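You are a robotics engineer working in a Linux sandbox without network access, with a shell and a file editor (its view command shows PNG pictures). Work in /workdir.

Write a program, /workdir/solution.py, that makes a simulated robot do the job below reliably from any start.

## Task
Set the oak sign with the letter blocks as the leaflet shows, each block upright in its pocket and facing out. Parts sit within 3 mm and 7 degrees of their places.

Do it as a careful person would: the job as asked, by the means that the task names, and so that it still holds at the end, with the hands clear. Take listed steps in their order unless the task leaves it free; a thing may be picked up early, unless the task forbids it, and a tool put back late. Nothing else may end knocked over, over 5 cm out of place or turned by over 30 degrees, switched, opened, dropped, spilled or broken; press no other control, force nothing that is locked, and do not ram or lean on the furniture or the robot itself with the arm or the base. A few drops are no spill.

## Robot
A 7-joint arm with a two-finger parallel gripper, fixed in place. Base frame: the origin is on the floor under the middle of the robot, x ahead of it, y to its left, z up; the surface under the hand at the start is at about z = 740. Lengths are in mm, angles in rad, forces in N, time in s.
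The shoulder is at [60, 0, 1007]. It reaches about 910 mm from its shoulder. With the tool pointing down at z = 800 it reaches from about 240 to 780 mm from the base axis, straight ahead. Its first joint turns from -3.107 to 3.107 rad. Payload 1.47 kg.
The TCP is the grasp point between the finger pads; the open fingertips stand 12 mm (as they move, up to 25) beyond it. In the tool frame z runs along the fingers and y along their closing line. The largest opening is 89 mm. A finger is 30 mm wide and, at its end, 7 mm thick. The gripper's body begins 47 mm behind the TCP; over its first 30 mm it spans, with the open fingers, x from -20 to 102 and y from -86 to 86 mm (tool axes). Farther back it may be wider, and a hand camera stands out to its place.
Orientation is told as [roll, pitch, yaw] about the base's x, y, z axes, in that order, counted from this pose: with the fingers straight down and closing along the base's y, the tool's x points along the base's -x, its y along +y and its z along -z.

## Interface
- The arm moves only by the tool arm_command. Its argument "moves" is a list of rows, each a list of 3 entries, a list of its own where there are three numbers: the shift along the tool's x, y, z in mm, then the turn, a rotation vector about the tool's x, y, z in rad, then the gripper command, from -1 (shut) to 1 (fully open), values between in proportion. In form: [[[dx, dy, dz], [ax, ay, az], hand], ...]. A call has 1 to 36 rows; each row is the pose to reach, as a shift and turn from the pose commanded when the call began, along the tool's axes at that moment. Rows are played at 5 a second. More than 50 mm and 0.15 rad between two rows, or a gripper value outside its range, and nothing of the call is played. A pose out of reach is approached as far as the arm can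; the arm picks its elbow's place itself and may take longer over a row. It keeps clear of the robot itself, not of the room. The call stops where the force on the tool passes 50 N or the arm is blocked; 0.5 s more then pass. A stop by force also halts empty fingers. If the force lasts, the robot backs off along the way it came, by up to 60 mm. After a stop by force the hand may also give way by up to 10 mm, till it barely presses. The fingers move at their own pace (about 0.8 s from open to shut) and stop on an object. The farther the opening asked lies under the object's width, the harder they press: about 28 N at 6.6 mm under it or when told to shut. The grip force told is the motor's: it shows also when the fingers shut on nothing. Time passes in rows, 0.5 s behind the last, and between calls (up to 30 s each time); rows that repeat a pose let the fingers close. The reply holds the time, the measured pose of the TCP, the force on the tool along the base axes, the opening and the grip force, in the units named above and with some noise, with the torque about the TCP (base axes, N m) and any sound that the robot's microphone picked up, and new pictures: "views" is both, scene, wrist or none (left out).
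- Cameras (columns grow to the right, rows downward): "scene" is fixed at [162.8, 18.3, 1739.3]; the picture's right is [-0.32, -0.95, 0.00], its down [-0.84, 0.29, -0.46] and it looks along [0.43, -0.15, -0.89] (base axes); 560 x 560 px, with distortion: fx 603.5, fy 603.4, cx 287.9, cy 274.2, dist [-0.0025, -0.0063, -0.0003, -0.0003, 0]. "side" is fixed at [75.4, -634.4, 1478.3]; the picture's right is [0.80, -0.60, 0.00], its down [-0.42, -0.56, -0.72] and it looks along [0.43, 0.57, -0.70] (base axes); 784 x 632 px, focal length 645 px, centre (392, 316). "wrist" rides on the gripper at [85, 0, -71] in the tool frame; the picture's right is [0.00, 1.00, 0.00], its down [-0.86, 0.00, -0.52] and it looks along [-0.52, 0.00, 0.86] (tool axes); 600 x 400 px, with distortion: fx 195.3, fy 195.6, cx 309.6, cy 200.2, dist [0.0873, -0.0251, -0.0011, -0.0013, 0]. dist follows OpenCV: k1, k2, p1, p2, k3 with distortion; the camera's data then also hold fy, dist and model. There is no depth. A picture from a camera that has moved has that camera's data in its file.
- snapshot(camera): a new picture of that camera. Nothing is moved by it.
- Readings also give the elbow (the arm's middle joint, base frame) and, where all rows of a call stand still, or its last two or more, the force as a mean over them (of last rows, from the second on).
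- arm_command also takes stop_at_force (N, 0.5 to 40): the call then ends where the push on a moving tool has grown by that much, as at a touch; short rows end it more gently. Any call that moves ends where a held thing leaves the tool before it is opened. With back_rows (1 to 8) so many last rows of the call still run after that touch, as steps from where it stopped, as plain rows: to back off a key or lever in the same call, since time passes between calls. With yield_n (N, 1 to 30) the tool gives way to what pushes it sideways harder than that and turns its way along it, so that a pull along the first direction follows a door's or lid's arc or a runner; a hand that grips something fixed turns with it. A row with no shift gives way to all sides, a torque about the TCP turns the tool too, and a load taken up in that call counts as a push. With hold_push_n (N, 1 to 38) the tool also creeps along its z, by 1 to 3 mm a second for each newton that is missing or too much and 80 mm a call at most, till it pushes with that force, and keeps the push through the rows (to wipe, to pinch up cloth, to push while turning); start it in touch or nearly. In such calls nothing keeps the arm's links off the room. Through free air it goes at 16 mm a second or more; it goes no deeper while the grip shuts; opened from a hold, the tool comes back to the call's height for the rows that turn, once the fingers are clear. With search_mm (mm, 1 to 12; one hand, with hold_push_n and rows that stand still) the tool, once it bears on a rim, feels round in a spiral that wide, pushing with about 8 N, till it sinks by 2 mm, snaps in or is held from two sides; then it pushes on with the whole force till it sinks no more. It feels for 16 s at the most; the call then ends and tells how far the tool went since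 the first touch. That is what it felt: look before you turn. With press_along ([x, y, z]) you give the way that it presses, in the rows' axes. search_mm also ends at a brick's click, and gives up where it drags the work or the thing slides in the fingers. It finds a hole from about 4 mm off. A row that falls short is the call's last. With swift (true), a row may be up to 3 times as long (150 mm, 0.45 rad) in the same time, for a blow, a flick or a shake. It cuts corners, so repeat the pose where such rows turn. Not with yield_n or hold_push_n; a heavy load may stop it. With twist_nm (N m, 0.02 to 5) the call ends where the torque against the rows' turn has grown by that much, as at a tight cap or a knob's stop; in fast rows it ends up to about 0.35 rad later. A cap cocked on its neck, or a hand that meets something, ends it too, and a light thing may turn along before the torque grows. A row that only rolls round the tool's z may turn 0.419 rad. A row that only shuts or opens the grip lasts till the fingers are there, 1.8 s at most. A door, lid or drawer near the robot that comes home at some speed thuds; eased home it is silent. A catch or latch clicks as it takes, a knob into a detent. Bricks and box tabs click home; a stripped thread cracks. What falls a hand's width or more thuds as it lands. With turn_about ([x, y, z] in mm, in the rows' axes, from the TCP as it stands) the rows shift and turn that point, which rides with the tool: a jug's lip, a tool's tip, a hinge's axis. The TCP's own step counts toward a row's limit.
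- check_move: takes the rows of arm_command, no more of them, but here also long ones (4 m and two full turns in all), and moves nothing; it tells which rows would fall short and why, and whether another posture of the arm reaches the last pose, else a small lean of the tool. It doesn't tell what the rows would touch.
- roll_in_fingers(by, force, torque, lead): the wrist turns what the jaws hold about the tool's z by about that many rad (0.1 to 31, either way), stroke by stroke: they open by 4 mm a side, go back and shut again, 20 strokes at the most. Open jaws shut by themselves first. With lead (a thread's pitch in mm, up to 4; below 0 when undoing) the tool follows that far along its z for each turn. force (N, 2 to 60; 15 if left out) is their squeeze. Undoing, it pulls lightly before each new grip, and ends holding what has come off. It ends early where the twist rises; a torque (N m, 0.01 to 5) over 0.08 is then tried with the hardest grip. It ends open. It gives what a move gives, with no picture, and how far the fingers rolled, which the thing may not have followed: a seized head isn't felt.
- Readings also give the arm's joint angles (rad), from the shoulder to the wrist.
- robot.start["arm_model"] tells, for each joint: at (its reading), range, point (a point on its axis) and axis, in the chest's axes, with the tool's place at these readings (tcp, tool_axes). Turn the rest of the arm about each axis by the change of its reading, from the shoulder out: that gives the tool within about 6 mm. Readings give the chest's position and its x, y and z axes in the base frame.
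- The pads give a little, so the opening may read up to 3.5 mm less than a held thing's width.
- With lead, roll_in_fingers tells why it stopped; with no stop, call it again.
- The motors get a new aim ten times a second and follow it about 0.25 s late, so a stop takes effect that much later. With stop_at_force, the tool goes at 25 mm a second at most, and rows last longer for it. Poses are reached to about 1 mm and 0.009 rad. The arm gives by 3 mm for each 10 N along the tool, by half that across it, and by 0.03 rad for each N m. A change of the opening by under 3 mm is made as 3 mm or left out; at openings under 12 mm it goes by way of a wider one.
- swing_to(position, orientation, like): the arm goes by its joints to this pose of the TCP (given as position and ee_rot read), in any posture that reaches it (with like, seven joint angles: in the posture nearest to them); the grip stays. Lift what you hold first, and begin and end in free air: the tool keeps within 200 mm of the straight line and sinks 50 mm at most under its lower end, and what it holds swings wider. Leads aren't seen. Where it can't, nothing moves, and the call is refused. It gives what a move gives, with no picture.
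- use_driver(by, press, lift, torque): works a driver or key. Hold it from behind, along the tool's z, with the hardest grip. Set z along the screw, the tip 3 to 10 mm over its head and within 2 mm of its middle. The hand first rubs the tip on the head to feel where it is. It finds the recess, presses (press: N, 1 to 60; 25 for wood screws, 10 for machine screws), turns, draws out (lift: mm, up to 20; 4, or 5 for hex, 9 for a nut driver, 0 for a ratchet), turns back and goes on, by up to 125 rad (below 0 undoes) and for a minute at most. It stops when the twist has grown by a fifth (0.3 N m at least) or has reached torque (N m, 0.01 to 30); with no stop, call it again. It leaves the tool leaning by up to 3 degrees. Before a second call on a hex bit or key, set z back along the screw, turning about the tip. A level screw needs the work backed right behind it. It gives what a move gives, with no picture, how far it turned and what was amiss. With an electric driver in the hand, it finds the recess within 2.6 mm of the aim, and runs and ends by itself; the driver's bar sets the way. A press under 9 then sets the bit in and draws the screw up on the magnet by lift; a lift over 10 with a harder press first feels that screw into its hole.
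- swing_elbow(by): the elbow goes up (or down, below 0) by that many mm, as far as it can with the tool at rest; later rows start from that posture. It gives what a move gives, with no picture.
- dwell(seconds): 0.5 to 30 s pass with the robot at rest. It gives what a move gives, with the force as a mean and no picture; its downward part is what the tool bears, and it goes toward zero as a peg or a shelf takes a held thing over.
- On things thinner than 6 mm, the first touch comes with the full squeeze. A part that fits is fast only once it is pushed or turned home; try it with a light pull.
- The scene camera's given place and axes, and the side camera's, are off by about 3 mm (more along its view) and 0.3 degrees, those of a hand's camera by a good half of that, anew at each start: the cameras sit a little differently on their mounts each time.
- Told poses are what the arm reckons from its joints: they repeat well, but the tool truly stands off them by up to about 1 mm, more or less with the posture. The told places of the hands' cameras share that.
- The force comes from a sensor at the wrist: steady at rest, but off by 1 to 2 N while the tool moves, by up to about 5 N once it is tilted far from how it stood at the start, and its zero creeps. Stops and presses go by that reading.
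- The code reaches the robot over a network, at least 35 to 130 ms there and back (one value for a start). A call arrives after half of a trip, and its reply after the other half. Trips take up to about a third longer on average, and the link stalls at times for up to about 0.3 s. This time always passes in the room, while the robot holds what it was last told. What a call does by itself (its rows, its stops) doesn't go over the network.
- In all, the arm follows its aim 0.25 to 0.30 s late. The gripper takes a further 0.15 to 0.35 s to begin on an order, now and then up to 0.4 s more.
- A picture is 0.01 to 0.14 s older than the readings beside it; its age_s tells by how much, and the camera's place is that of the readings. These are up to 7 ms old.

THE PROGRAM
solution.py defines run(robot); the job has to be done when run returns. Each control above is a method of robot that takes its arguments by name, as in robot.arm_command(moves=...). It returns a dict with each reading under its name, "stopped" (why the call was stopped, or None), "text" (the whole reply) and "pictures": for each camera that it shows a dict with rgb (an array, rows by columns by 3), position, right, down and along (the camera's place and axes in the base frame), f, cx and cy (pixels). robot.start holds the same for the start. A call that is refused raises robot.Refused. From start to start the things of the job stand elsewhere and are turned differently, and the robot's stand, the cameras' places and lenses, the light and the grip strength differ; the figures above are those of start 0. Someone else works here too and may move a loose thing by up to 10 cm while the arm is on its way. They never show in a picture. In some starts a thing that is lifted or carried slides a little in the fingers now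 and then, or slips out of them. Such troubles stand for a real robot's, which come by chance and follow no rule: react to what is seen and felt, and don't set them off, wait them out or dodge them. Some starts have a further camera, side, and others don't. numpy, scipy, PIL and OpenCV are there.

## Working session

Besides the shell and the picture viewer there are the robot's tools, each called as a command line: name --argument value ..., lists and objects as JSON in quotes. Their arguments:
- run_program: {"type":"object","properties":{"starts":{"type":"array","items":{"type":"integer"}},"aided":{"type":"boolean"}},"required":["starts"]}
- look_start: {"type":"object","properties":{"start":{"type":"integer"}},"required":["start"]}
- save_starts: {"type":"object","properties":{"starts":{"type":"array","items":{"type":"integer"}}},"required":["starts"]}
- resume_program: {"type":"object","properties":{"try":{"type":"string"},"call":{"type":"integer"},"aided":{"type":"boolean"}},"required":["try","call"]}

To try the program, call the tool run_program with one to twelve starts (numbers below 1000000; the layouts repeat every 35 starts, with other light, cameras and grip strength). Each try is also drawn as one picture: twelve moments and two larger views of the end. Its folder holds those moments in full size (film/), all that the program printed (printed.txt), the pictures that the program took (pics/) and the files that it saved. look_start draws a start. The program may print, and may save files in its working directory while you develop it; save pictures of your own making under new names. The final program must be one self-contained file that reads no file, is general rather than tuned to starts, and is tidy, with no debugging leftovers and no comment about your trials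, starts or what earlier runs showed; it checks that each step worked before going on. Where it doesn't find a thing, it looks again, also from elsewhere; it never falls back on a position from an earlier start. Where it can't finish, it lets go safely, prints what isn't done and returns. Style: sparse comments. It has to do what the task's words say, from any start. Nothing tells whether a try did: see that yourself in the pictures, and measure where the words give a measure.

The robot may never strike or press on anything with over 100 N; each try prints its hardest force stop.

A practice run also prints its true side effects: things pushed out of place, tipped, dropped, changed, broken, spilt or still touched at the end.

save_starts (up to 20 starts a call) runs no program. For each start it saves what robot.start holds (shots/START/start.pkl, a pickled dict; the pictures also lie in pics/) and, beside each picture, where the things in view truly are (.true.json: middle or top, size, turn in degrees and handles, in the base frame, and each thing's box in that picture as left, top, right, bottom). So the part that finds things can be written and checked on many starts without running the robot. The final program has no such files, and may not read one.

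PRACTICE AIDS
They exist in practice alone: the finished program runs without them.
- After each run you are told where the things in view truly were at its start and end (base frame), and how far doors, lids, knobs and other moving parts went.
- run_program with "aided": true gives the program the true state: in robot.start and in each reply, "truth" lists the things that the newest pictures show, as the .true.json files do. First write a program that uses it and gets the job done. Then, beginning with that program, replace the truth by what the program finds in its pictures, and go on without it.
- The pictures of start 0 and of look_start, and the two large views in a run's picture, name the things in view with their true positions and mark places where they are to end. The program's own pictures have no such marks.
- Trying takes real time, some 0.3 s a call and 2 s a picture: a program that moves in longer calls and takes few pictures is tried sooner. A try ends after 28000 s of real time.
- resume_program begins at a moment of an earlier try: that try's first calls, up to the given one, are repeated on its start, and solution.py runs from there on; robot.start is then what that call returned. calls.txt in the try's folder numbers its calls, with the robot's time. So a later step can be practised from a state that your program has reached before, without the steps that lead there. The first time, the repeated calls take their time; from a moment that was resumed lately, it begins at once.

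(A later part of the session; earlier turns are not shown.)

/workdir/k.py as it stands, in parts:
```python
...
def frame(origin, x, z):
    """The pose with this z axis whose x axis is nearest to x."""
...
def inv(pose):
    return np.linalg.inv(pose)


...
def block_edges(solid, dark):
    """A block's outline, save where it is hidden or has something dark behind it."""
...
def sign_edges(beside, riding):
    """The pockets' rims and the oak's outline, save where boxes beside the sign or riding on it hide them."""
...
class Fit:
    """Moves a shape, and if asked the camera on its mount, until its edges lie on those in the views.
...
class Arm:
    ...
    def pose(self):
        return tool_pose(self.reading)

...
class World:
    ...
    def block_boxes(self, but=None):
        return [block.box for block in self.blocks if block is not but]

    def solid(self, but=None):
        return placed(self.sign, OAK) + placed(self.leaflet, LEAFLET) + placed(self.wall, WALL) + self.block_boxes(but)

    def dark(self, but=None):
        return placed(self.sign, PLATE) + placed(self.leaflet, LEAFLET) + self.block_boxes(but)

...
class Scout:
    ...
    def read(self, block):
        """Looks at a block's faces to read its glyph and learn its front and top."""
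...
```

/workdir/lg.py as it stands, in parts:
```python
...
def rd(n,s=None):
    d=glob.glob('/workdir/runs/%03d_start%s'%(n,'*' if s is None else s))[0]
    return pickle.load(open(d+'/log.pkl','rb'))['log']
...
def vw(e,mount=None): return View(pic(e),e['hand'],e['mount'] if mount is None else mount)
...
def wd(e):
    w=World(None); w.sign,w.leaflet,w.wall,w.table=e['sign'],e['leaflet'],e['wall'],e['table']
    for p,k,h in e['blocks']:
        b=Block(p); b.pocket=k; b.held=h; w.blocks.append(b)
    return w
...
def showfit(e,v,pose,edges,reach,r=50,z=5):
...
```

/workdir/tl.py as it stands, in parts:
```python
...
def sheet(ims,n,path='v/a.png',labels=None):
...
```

View /workdir/v/a.png

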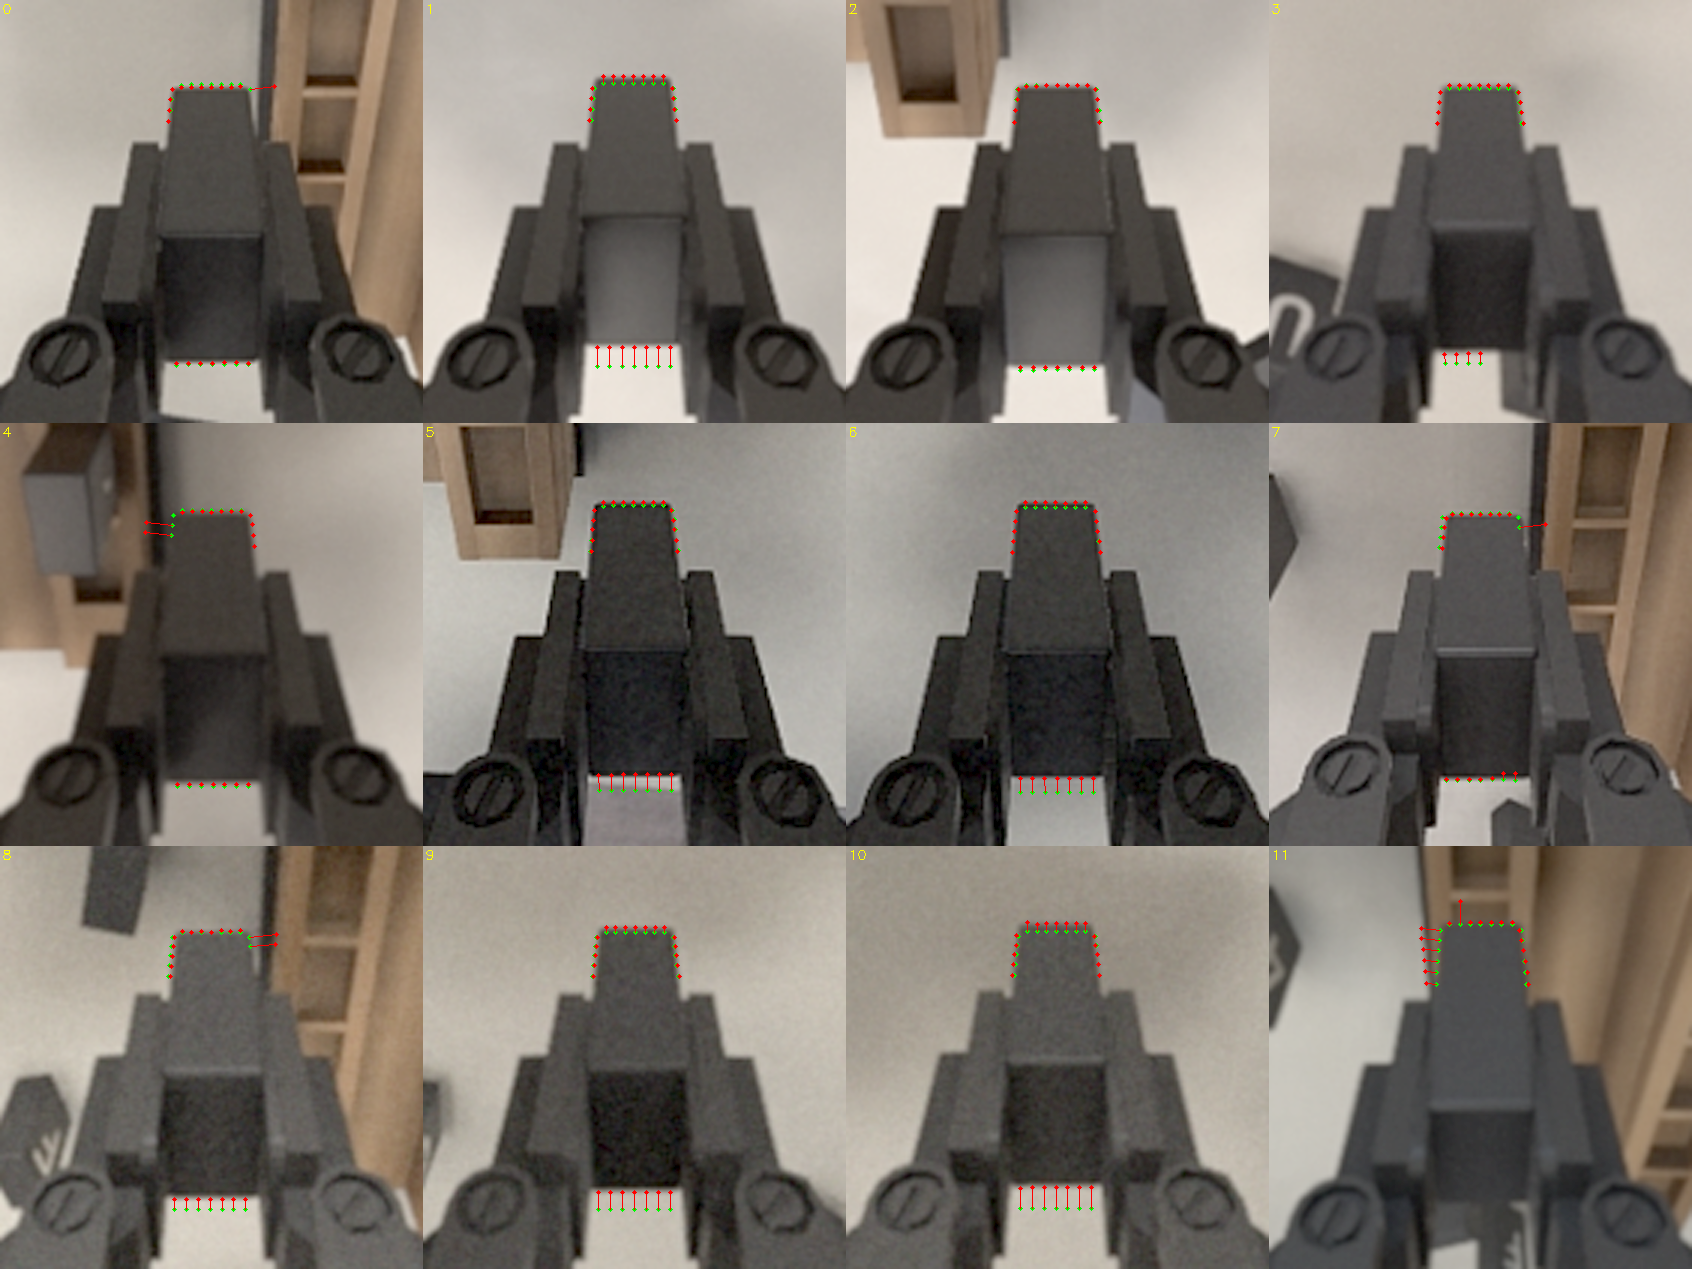

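```bash
cd /workdir && cat > t16.py <<'E'
from lg import *
A=[]
plays=[(2,.5,3,0,.01,0),(1,.3,3,0,.01,0),(.6,.6,3,0,.005,0)]
for n,s in [(10,x) for x in (7,1,8,11,14,9,4,20,28,34)]:
    L=rd(n,s)
    for i,e in enumerate(L):
        if not e['grasp'] or e['tag']!='set_in': continue
        w=wd(e); b=[b for b in w.blocks if b.held][0]; v=vw(e)
        tb=[t for t in e['truth'] if 'block' in t['name']]; ts=[t for t in e['truth'] if 'oak' in t['name']][0]
        t=min(tb,key=lambda t:np.linalg.norm(t['centre']-b.pose[:3,3]))
        fs=Fit([v], w.sign, sign_edges(w.block_boxes(), []), (2, 2, 0.7, 0, 0, 0.01), (5, 3, 2, 2), tolerance=1.3)
        if fs.support<.6: continue
        es=fs.pose[:3,3]+37.5*Z-ts['centre']
        R=e['tool'][:3,:3]; R=frame([0,0,0],R[:,0],-Z)[:3,:3]
        ed=block_edges(w.solid(b),w.dark(b))
        F=[Fit([v],b.pose,ed,p,(10,6,4,3,2),axes=e['tool']) for p in plays]
        A.append(np.r_[s,i,F[0].support,F[0].samples,np.concatenate([(p[:3,3]-t['centre']-es)@R for p in [b.pose]+[f.pose for f in F]])])
A=np.array(A); print(len(A)); print(A[:,4:].mean(0)); print(A[:,4:].std(0)); print(abs(A[:,4:]).max(0))
for s in np.unique(A[:,0]): print(s,A[A[:,0]==s,4:].mean(0))
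print(A[np.argsort(A[:,2])[:6]]); print(A[np.argsort(A[:,3])[:4]])
E
python t16.py
```

```text
72
[ 0.65 -0.56 -0.2  -0.02 -0.54  0.38  0.15 -0.55  0.23  0.36 -0.54  0.05]
[0.59 0.98 0.69 0.44 0.93 0.51 0.46 0.95 0.5  0.52 0.9  0.5 ]
[2.11 2.47 3.34 1.44 2.19 1.32 1.67 2.34 1.36 1.81 2.14 1.4 ]
1.0 [ 0.89 -0.3  -0.07  0.07 -0.38  0.39  0.25 -0.35  0.24  0.52 -0.39  0.04]
4.0 [ 0.25 -2.   -0.1  -0.21 -1.65  0.23 -0.1  -1.88  0.14  0.02 -1.51  0.01]
7.0 [ 0.3  -0.38 -0.46 -0.1  -0.38  0.13  0.03 -0.37 -0.03  0.15 -0.38 -0.15]
8.0 [ 0.66 -0.88  0.13 -0.22 -0.76  0.69  0.02 -0.81  0.48  0.33 -0.74  0.2 ]
9.0 [ 0.8  -1.16 -0.41  0.16 -1.19  0.26  0.3  -1.18  0.16  0.5  -1.21  0.02]
11.0 [ 0.25 -0.08 -0.81 -0.24 -0.39 -0.15 -0.11 -0.23 -0.26  0.02 -0.41 -0.41]
14.0 [ 1.    0.79 -0.07  0.25  0.84  0.63  0.42  0.82  0.5   0.65  0.81  0.31]
20.0 [ 0.68  0.48 -0.22  0.11  0.45 -0.    0.3   0.46 -0.18  0.51  0.42 -0.34]
28.0 [ 0.34 -1.73 -0.36 -0.33 -1.6   0.73 -0.2  -1.64  0.62  0.03 -1.54  0.44]
34.0 [0.83 0.86 0.3  0.3  0.83 0.46 0.46 0.84 0.26 0.6  0.8  0.1 ]
[[  7.    41.     0.55  20.     0.2   -0.75  -0.22   0.12  -0.77  -0.4    0.17  -0.76  -0.48   0.19  -0.77  -0.5 ]
 [  7.    46.     0.63  19.     0.6    0.37  -0.48   0.02   0.14   0.96   0.44   0.28  -0.09   0.55   0.16  -0.49]
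 [  7.   181.     0.63  19.    -0.27  -0.4    0.02  -0.36  -0.22   0.36  -0.3   -0.29   0.3   -0.31  -0.21   0.31]
 [  9.    93.     0.68  22.     0.    -0.79   0.26   0.27  -0.86  -0.51   0.12  -0.83  -0.28   0.06  -0.85  -0.18]
 [ 34.    30.     0.68  22.     1.94   0.17   0.97   1.44   0.15  -0.55   1.67   0.16  -0.93   1.81   0.16  -1.16]
 [  7.    51.     0.7   23.    -0.48   0.    -0.27  -0.07   0.23  -1.07  -0.31   0.18  -0.67  -0.37   0.26  -0.57]]
[[  1.    29.     0.85  13.     0.55   1.26  -0.65   0.28   1.06  -0.4    0.38   1.14  -0.55   0.51   1.01  -0.76]
 [ 20.    30.     1.    13.     0.87  -1.56  -0.64   0.74  -1.64  -1.14   0.92  -1.61  -1.36   0.95  -1.63  -1.4 ]
 [  4.   114.     1.    14.     0.35  -1.61   0.12  -0.4   -1.25   0.61  -0.22  -1.5    0.43  -0.01  -1.07   0.21]
 [  4.    83.     0.94  16.    -0.04  -1.91   0.02  -0.37  -1.54   0.36  -0.29  -1.8    0.28  -0.21  -1.41   0.2 ]]
```

```bash
cd /workdir && sed -i 's/^plays=.*/plays=[(2,3,3,0,.01,0),(2,1,3,0,.01,0)]/; s/for p in \[b.pose\]+\[f.pose for f in F\]\])/for p in [b.pose]+[f.pose for f in F]]+[es@R])/' t16.py && python t16.py; grep -h mount runs/010_start{1,4,7,8,9,11,14,20,28,34}/log.txt; grep -h SEARCH runs/010_start{4,28,14,34}/log.txt
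```

```text
72
[ 0.65 -0.56 -0.2  -0.02 -0.53  0.38 -0.02 -0.53  0.38  0.04  0.54 -0.2 ]
[0.59 0.98 0.69 0.45 0.9  0.51 0.44 0.91 0.51 0.53 1.02 0.47]
[2.11 2.47 3.34 1.44 2.17 1.31 1.44 2.17 1.31 1.15 2.13 1.16]
1.0 [ 0.89 -0.3  -0.07  0.08 -0.41  0.37  0.08 -0.4   0.38 -0.05  0.5   0.08]
4.0 [ 0.25 -2.   -0.1  -0.15 -1.26  0.18 -0.18 -1.34  0.2  -0.39  1.95 -0.28]
7.0 [ 0.3  -0.38 -0.46 -0.12 -0.4   0.15 -0.11 -0.39  0.13  0.46  0.39  0.08]
8.0 [ 0.66 -0.88  0.13 -0.23 -0.69  0.69 -0.23 -0.71  0.68  0.12  0.8  -0.59]
9.0 [ 0.8  -1.16 -0.41  0.15 -1.21  0.27  0.15 -1.2   0.27 -0.46  1.21 -0.38]
11.0 [ 0.25 -0.08 -0.81 -0.31 -0.6  -0.08 -0.28 -0.53 -0.12  0.61 -0.61  0.78]
14.0 [ 1.    0.79 -0.07  0.25  0.87  0.63  0.25  0.86  0.63 -0.32 -0.75 -0.76]
20.0 [ 0.68  0.48 -0.22  0.08  0.43  0.03  0.09  0.44  0.02 -0.   -0.49 -0.82]
28.0 [ 0.34 -1.73 -0.36 -0.31 -1.54  0.71 -0.32 -1.56  0.71  0.98  1.79  0.25]
34.0 [ 0.83  0.86  0.3   0.31  0.81  0.45  0.3   0.82  0.46 -0.35 -1.22 -0.46]
[[  7.    41.     0.55  20.     0.2   -0.75  -0.22   0.1   -0.79  -0.36   0.11  -0.78  -0.37   0.68   0.13   0.14]
 [  7.   181.     0.61  18.    -0.27  -0.4    0.02  -0.41  -0.15   0.42  -0.39  -0.17   0.4    0.45   0.78   0.18]
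 [  7.    46.     0.63  19.     0.6    0.37  -0.48  -0.02  -0.06   0.97   0.02   0.02   0.91   0.65   0.06  -0.11]
 [  9.    93.     0.68  22.     0.    -0.79   0.26   0.28  -0.87  -0.53   0.28  -0.87  -0.52  -0.33   0.84  -0.74]
 [ 34.    30.     0.68  22.     1.94   0.17   0.97   1.44   0.15  -0.55   1.44   0.15  -0.55  -0.42  -0.79  -0.83]
 [ 11.    39.     0.68  19.     0.48  -0.13  -0.54  -0.46  -0.58   0.28  -0.41  -0.51   0.23   0.64  -0.6    0.64]]
[[  1.    29.     0.85  13.     0.55   1.26  -0.65   0.48   0.93  -0.71   0.41   0.97  -0.61   0.68  -1.23   0.41]
 [ 20.    30.     1.    13.     0.87  -1.56  -0.64   0.65  -1.68  -1.03   0.68  -1.67  -1.07  -0.36   1.19  -0.76]
 [  4.    83.     1.    14.    -0.04  -1.91   0.02  -0.3   -1.2    0.28  -0.32  -1.27   0.31  -0.29   1.91  -0.25]
 [  4.   114.     1.    14.     0.35  -1.61   0.12  -0.34  -0.8    0.56  -0.37  -0.88   0.58  -0.38   1.94  -0.35]]
 55 c36 mount [-1.04 -0.07 4.3 -0.16 0.07 0.06] (556.7 60.3 739.2 y131.4 z1.00)
 54 c37 mount [-0.46 1.5 -2.17 -0.13 -0.02 0.04] (611.5 109.2 739.8 y-89.5 z1.00)
 59 c37 mount [-0.64 -0.21 2.94 -0.18 0.1 0.15] (532.0 95.0 739.9 y-162.5 z1.00)
 56 c37 mount [-1.25 1.1 -3.84 -0.06 -0.01 0.15] (557.5 -44.8 739.9 y176.8 z1.00)
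 52 c36 mount [-2.32 -2.47 2.8 0.21 0.01 0.1 ] (385.9 -443.8 740.0 y142.4 z1.00)
 63 c39 mount [-0.6 -0.5 0.87 -0.08 0.06 -0.21] (426.9 167.4 739.3 y-167.0 z1.00)
 57 c37 mount [-1.51 1.15 1.29 -0.07 0.17 0.08] (571.8 4.0 740.3 y-4.4 z1.00)
 54 c37 mount [-1. 1.65 0.97 -0.06 0.05 0.09] (586.6 11.4 740.5 y18.0 z1.00)
 56 c37 mount [-0.62 -1.85 1.58 -0.08 0.17 -0.21] (676.6 49.3 739.4 y-80.9 z1.00)
 52 c37 mount [-0.46 1.45 1.46 -0.01 -0.24 0.02] (518.7 31.6 739.8 y-3.9 z1.00)
 476 c240 SEARCH [ 0.09 -1.08 9.6 -0.23 0.11 0.57]
 919 c422 SEARCH [-0.17 -1.2 9.4 -0.23 0. -0.63]
1292 c583 SEARCH [ 0.01 -1.6 9.6 0. 0. -0.63]
1718 c755 SEARCH [ 0.16 -1.4 9.1 -0.51 -0. 0.46]
 305 c142 SEARCH [1.25 0.33 9.1 0.23 0. 0.4 ]
 347 c170 SEARCH [ 0.32 -0.86 9.3 -0.17 -0.29 0.8 ]
 622 c306 SEARCH [ 0.35 -1.45 9.3 -0.4 0.11 0.11]
 900 c441 SEARCH [ 0.27 -1.05 8.9 -0.34 0.06 0.17]
1207 c595 SEARCH [ 1.11 -0.63 -0.2 -1.08 -0.81 1.31]
```

```bash
cd /workdir && cat > t17.py <<'E'
from lg import *
ims=[]
for n,s in [(10,x) for x in (7,1,8,11,14,9,4,20,28,34)]:
    L=rd(n,s); A={}
    for i,e in enumerate(L):
        if not e['grasp'] or e['tag']!='set_in': continue
        w=wd(e); b=[b for b in w.blocks if b.held][0]; v=vw(e)
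        tb=[t for t in e['truth'] if 'block' in t['name']]; ts=[t for t in e['truth'] if 'oak' in t['name']][0]
        t=min(tb,key=lambda t:np.linalg.norm(t['centre']-b.pose[:3,3]))
        ed=sign_edges(w.block_boxes(), [])
        fs=Fit([v], w.sign, ed, (2, 2, 0.7, 0, 0, 0.01), (5, 3, 2, 2), tolerance=1.3)
        if fs.support<.6: continue
        es=fs.pose[:3,3]+37.5*Z-ts['centre']; eb=b.pose[:3,3]-t['centre']
        loc=inv(w.sign)@e['tool']
        if s in (4,28) and not A: ims.append(showfit(e,v,fs.pose,ed,3,130,3))
        A.setdefault((int(np.sign(loc[1,1])),int(np.sign(loc[1,3]))),[]).append(np.r_[es@w.sign[:3,:3],eb@w.sign[:3,:3]])
    for k_,a in A.items(): print(s,'tooly,side',k_,len(a),np.mean(a,0),np.std(a,0)[:3])
sheet(ims,2)
E
python t17.py
```

```text
7 tooly,side (1, -1) 5 [-0.63  0.13 -0.09 -0.89 -0.12  0.46] [0.17 0.13 0.15]
7 tooly,side (1, 1) 4 [-0.25  0.71 -0.07 -0.59  0.17  0.27] [0.23 0.16 0.23]
1 tooly,side (-1, -1) 2 [ 0.64  1.32 -0.63  0.82  0.36  0.17] [0.03 0.08 0.22]
1 tooly,side (1, -1) 4 [ 0.46  0.97  0.18 -0.69  0.37  0.11] [0.24 0.26 0.06]
1 tooly,side (1, 1) 6 [ 0.12  1.02 -0.05 -0.96  0.27 -0.22] [0.34 0.16 0.19]
1 tooly,side (-1, 1) 1 [ 0.61  0.92 -0.19  0.71 -0.2   0.45] [0. 0. 0.]
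8 tooly,side (1, -1) 5 [ 0.23  0.53  0.47 -0.91 -0.09  0.63] [0.19 0.17 0.2 ]
8 tooly,side (1, 1) 6 [-0.42  1.02  0.68 -0.67 -0.08  0.33] [0.26 0.25 0.34]
11 tooly,side (1, -1) 4 [-0.62 -0.61 -0.78 -0.87 -0.69  0.02] [0.06 0.12 0.16]
14 tooly,side (-1, -1) 5 [-0.31  0.67  0.76  0.79 -0.02  0.85] [0.17 0.28 0.2 ]
14 tooly,side (-1, 1) 1 [-0.37  1.19  0.76  0.1  -0.12  0.72] [0. 0. 0.]
9 tooly,side (1, -1) 5 [ 0.3   1.01  0.5  -0.3  -0.    0.61] [0.12 0.12 0.19]
9 tooly,side (1, 1) 7 [ 0.57  1.36  0.29 -0.37  0.1   0.91] [0.32 0.2  0.09]
4 tooly,side (1, -1) 4 [ 0.39  1.95  0.28  0.15 -0.05  0.39] [0.08 0.03 0.09]
20 tooly,side (1, -1) 1 [ 0.36  1.19  0.76 -0.51 -0.37  1.4 ] [0. 0. 0.]
20 tooly,side (-1, -1) 2 [ 0.18  1.34  0.85  0.76 -0.17  0.85] [0.03 0.05 0.02]
28 tooly,side (1, -1) 6 [-0.98  1.79 -0.25 -1.32  0.06  0.11] [0.09 0.25 0.11]
34 tooly,side (-1, -1) 4 [-0.36  1.22  0.46  0.48  0.36  0.16] [0.1  0.3  0.24]
```

View /workdir/v/a.png

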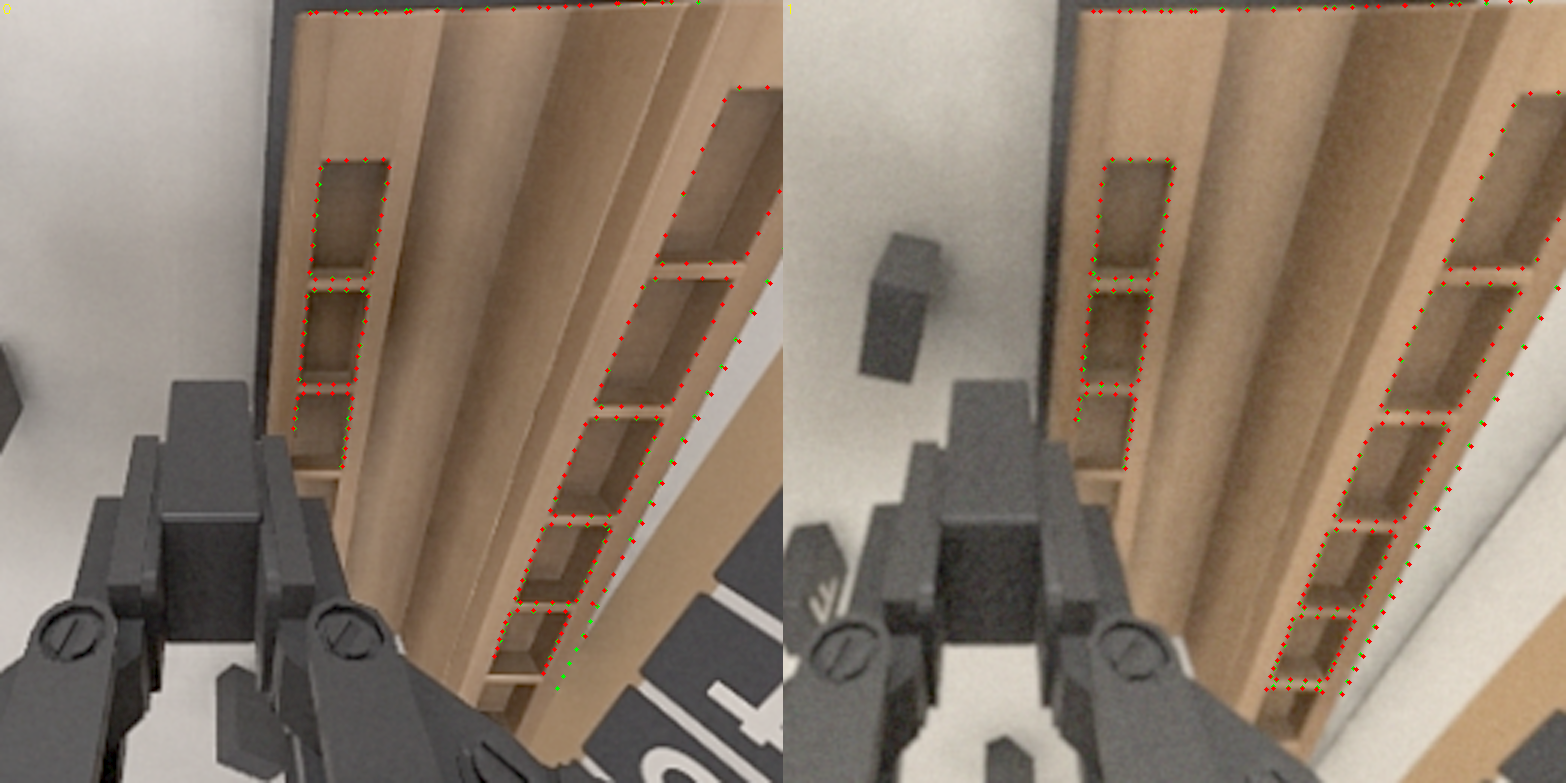

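```bash
cd /workdir && cat > t17.py <<'E'
from lg import *
for n,s in [(10,x) for x in (7,1,8,11,14,9,4,20,28,34)]+[(9,0),(9,2),(9,3)]:
    e=[e for e in rd(n,s) if e['tag']=='set_in'][-1]
    ts=[t for t in e['truth'] if 'oak' in t['name']][0]
    P=np.array([(np.array(t['centre'])-ts['centre'])@e['sign'][:3,:3] for t in e['truth'] if 'block' in t['name'] and t['centre'][2]>778])
    print(s,P[P[:,2]<20,1].mean().round(2),P[P[:,2]>20,1].round(1))
E
python t17.py 2>/dev/null; grep -h SEARCH runs/010_start{11,20}/log.txt; echo;  grep -h SEARCH runs/010_start{1,7,8,9}/log.txt
```

```text
7 -34.47 [35.7 36.  35.4 35.8]
1 -34.12 [35.5 36.1 35.9 36.4 35.5 36. ]
8 -34.06 [35.2 35.5 36.2 35.9 36.6 36.9]
11 -34.75 []
14 -34.34 [35.7]
9 -33.75 [35.  35.9 35.9 35.9 36.  36. ]
4 -33.6 []
20 -33.63 []
28 -33.38 []
34 -34.45 []
0 -34.01 [35.2 35.7 36.2 35.8 36.3 36.9]
2 -34.1 [35.2 35.3 36.3 36.2 36.3 36.1]
3 -33.31 [36.4 36.8 36.8 36.3 36.3 36.7]
 320 c156 SEARCH [ 3.25 0.61 9.17 0.55 -0.17 -0.11]

 476 c216 SEARCH [ 1.07 -1.63 0.69 0.35 -1.43 -1.47]
 661 c304 SEARCH [-0.41 0.3 2.4 0.46 0.92 -0.69]
1064 c523 SEARCH [ 2.1 -0.81 8.57 -0.24 -0.11 -0.4 ]
1106 c544 SEARCH [0.05 2.19 8.5 1.95 0.4 0.11]
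1190 c584 SEARCH [ 0.29 0.13 0.1 0.01 0.8 -0.86]
 381 c179 SEARCH [-1.3 0.01 8.79 0.12 0.17 -0.4 ]
 510 c244 SEARCH [-1.47 0.95 8.59 -0.1 0.68 -1.38]
 406 c204 SEARCH [-0.62 -0.16 1.6 -0.29 0.12 0.4 ]
1532 c751 SEARCH [ 0.18 -0.26 0.1 -0.4 -0.34 -0.57]
```

```bash
cd /workdir && (grep -B6 -A3 -E "c(216|304|584) SEARCH" runs/010_start1/log.txt; grep -B6 -A3 -E "c(204|751) SEARCH" runs/010_start8/log.txt;  grep -h -B6 -A3 -E "c595 SEARCH" runs/010_start{28,14,34}/log.txt) | grep -v " hold " | cut -c1-170
```

```text
 433 c204 closed 18.00
 435 c206 SET 4
 451 c213 fit measure_hold [44] sup 0.74 19 [ 0.25 -0.19 -0.31 -0. 1.07 0. ] ERR [-0.9 0.1 -0.2] 0 t0
 451 c213 fit set_in [44] sup 0.86 234 [-0.23 -0.29 -0.46 0. 0. -0. ] ERR [ -1.5 -0.5 -38.4] 0 t0
 457 c215 stopped arm_command stopped in row 8: the force on the tool changed by as much as was aske [-0.6 -0.2 0.5]
 476 c216 SEARCH [ 1.07 -1.63 0.69 0.35 -1.43 -1.47]
 478 c217 set done False
 478 c217 PARK (425.0 275.0 762.2 y149.5 z1.00)
 484 c222 fit measure_hold [45] sup 1.00 22 [ 1.55 -0.1 -1.67 -0. 1.48 0. ] ERR [-1.5 0.8 0.2] -0 t1
--
 630 c294 closed 18.00
 632 c296 SET 4
 636 c301 fit measure_hold [62] sup 1.00 22 [ 0.4 0. -0.09 0. -2.62 -0. ] ERR [ 0.1 -0.8 0.3] -0 t0
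 636 c301 fit set_in [62] sup 0.95 186 [ 0.14 0.23 -0.2 0. 0. 0.1 ] ERR [ -1.6 -0.2 -37.8] 0 t0
 641 c303 stopped arm_command stopped in row 8: the force on the tool changed by as much as was aske [ 0.7 -1.3 -0.3]
 661 c304 SEARCH [-0.41 0.3 2.4 0.46 0.92 -0.69]
 661 c304 release at (529.6 140.1 783.2 y132.6 z1.00) ERR [ 0.6 -0.9 0.2] -0 t1 [ 2.6 -1.2 7.8]
 665 c307 fit confirm [63] sup 0.94 31 [2.53 0.8 0.81 0. 0. 0. ] ERR [-2. 1.6 -0. ] -1 t0
 665 c307 set done True
--
1155 c574 closed 18.00
1157 c576 SET 9
1166 c581 fit measure_hold [126] sup 1.00 19 [ 0.47 -0.28 0.25 0. -1.37 -0. ] ERR [ 0.5 -0.9 -0.2] 0 t0
1166 c581 fit set_in [126] sup 0.98 131 [-0.49 0.11 0.23 0. 0. 0.05] ERR [ -0.7 -0.5 -37.6] 0 t0
1171 c583 stopped arm_command stopped in row 8: the force on the tool changed by as much as was aske [ 0. -0.7 1.6]
1190 c584 SEARCH [ 0.29 0.13 0.1 0.01 0.8 -0.86]
1192 c585 set done False
1192 c585 PARK (415.0 265.0 762.2 y171.8 z1.00)
1198 c590 fit measure_hold [127] sup 1.00 26 [-1.11 -0.23 -2.96 0. -3.97 -0. ] ERR [ 1.4 -0. 0.7] -0 t0
 372 c194 closed 17.90
 373 c196 SET 0
 381 c201 fit measure_hold [44] sup 0.79 19 [ 0.65 -0.07 -0.63 -0. -1.86 0. ] ERR [ 0.6 -0.1 0.5] 0 t0
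 381 c201 fit set_in [44] sup 0.93 288 [ 0.2 0.05 -0.05 0. 0. -0.01] ERR [ -0.7 -1.1 -37.6] -0 t0
 386 c203 stopped arm_command stopped in row 7: the force on the tool changed by as much as was aske [ 1.1 -0.2 -0.9]
 406 c204 SEARCH [-0.62 -0.16 1.6 -0.29 0.12 0.4 ]
 406 c204 release at (637.8 -14.5 784.1 y176.2 z1.00) ERR [ 0.8 -0.5 1.1] 0 t0 [ 4.3 -1.6 6.5]
 409 c207 fit confirm [45] sup 0.53 51 [-0.21 0.03 0.19 0. 0. -0.07] ERR [ 0.4 -0.6 -0.4] 1 t0
 409 c207 fit confirm [45] sup 0.49 51 [-12.32 0.24 0.14 0. 0. -0.45] ERR [12.4 -1.5 -0.4] 0 t0
1186 c587 SET 3
1191 c592 fit measure_hold [120] sup 0.94 17 [ 0.43 0.08 -0.66 0. -1.6 0. ] ERR [-0.1 0.8 -0.7] 0 t0
1191 c592 fit set_in [120] sup 0.91 303 [-0.11 -0.17 -0.67 0. 0. 0.05] ERR [ 1.6 1.4 -38. ] 0 t0
1196 c594 stopped arm_command stopped in row 8: the force on the tool changed by as much as was aske [ 0.5 -0.2 -0.6]
1198 c595 stopped arm_command stopped in row 3: it sank and bears again, or is held from two sides; [ 1. -0.1 -0.7]
1207 c595 SEARCH [ 1.11 -0.63 -0.2 -1.08 -0.81 1.31]
1209 c596 set done False
1209 c596 PARK (570.0 -195.0 762.4 y-88.4 z1.00)
1214 c601 fit measure_hold [121] sup 1.00 26 [-1.07 -0.16 -3.37 0. -3.49 0. ] ERR [0.1 2.4 0.3] -0 t0
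```

```bash
cd /workdir && cat > t18.py <<'E'
from lg import *
import re,sys
for n,s in [(10,x) for x in (1,14,28,9)]+[(9,1)]:
    L=rd(n,s); t=open(glob.glob('runs/%03d_start%d'%(n,s))[0]+'/log.txt').read().split('\n')
    for k_,l in enumerate(t):
        if 'slipped' in l:
            c=int(re.search(r' c(\d+)',l)[1]); print(n,s,*[x[:150] for x in t[k_-4:k_+1]],sep='\n   ')
            a=[e for e in L if e['call']<=c][-1]; b=[e for e in L if e['call']>c][3]
            for x,y in zip(a['truth'],b['truth']):
                if np.linalg.norm(np.subtract(x['centre'],y['centre']))>3: print('      ',x['name'],x['centre'],y['centre'],y['tilt'], 'sign',a['sign'][:2,3])
E
python t18.py; sed -n 20,22p runs/010_start1/calls.txt | cut -c1-300
```

```text
10
   1
    510 c237 SET 4
    511 c239 stopped arm_command stopped in row 5: the held thing left the tool; the commanded pose is [0.1 0.1 0.3]
    511 c239 text heard: thud
    511 c239 text stopped in row 5: the held thing left the tool; the commanded pose is now the measured one
    513 c239 SURPRISE a block slipped out of the fingers
       letter block [426.0, 276.0, 763.0] [495.0, 233.0, 763.0] 0 sign [556.5   60.48]
10
   1
    678 c317 PARK (450.0 315.0 762.2 y151.4 z1.00)
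    680 c319 stopped arm_command stopped in row 4: the held thing left the tool; the commanded pose is [-0.8 -0.3 0.4]
    680 c319 text heard: thud
    680 c319 text stopped in row 4: the held thing left the tool; the commanded pose is now the measured one
    681 c319 SURPRISE a block slipped out of the fingers
       letter block [706.0, 256.0, 763.0] [687.0, 273.0, 763.0] 0 sign [555.43  59.83]
10
   1
    890 c435 SET 6
    892 c437 stopped arm_command stopped in row 4: the held thing left the tool; the commanded pose is [-0.5 0.5 0.2]
    892 c437 text heard: thud
    892 c437 text stopped in row 4: the held thing left the tool; the commanded pose is now the measured one
    893 c437 SURPRISE a block slipped out of the fingers
       letter block [542.0, 411.0, 763.0] [565.0, 369.0, 763.0] 0 sign [555.3  59.6]
10
   14
   1961 c886 fit confirm [181] sup 1.00 62 [ 0.23 0.01 0.05 0. 0. -0.1 ] ERR [-0.4 0.4 0.4] 0 t0
   1962 c887 closed 18.00
   1962 c889 stopped arm_command stopped in row 4: the held thing left the tool; the commanded pose is [-0.1 0.2 -1. ]
   1962 c889 text stopped in row 4: the held thing left the tool; the commanded pose is now the measured one
   1964 c889 SURPRISE a block slipped out of the fingers
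20 33.0 s arm_command
21 33.1 s snapshot
22 34.2 s arm_commandTraceback (most recent call last):
  File "/workdir/t18.py", line 8, in <module>
    a=[e for e in L if e['call']<=c][-1]; b=[e for e in L if e['call']>c][3]
                                            ~~~~~~~~~~~~~~~~~~~~~~~~~~~~~^^^
IndexError: list index out of range
```

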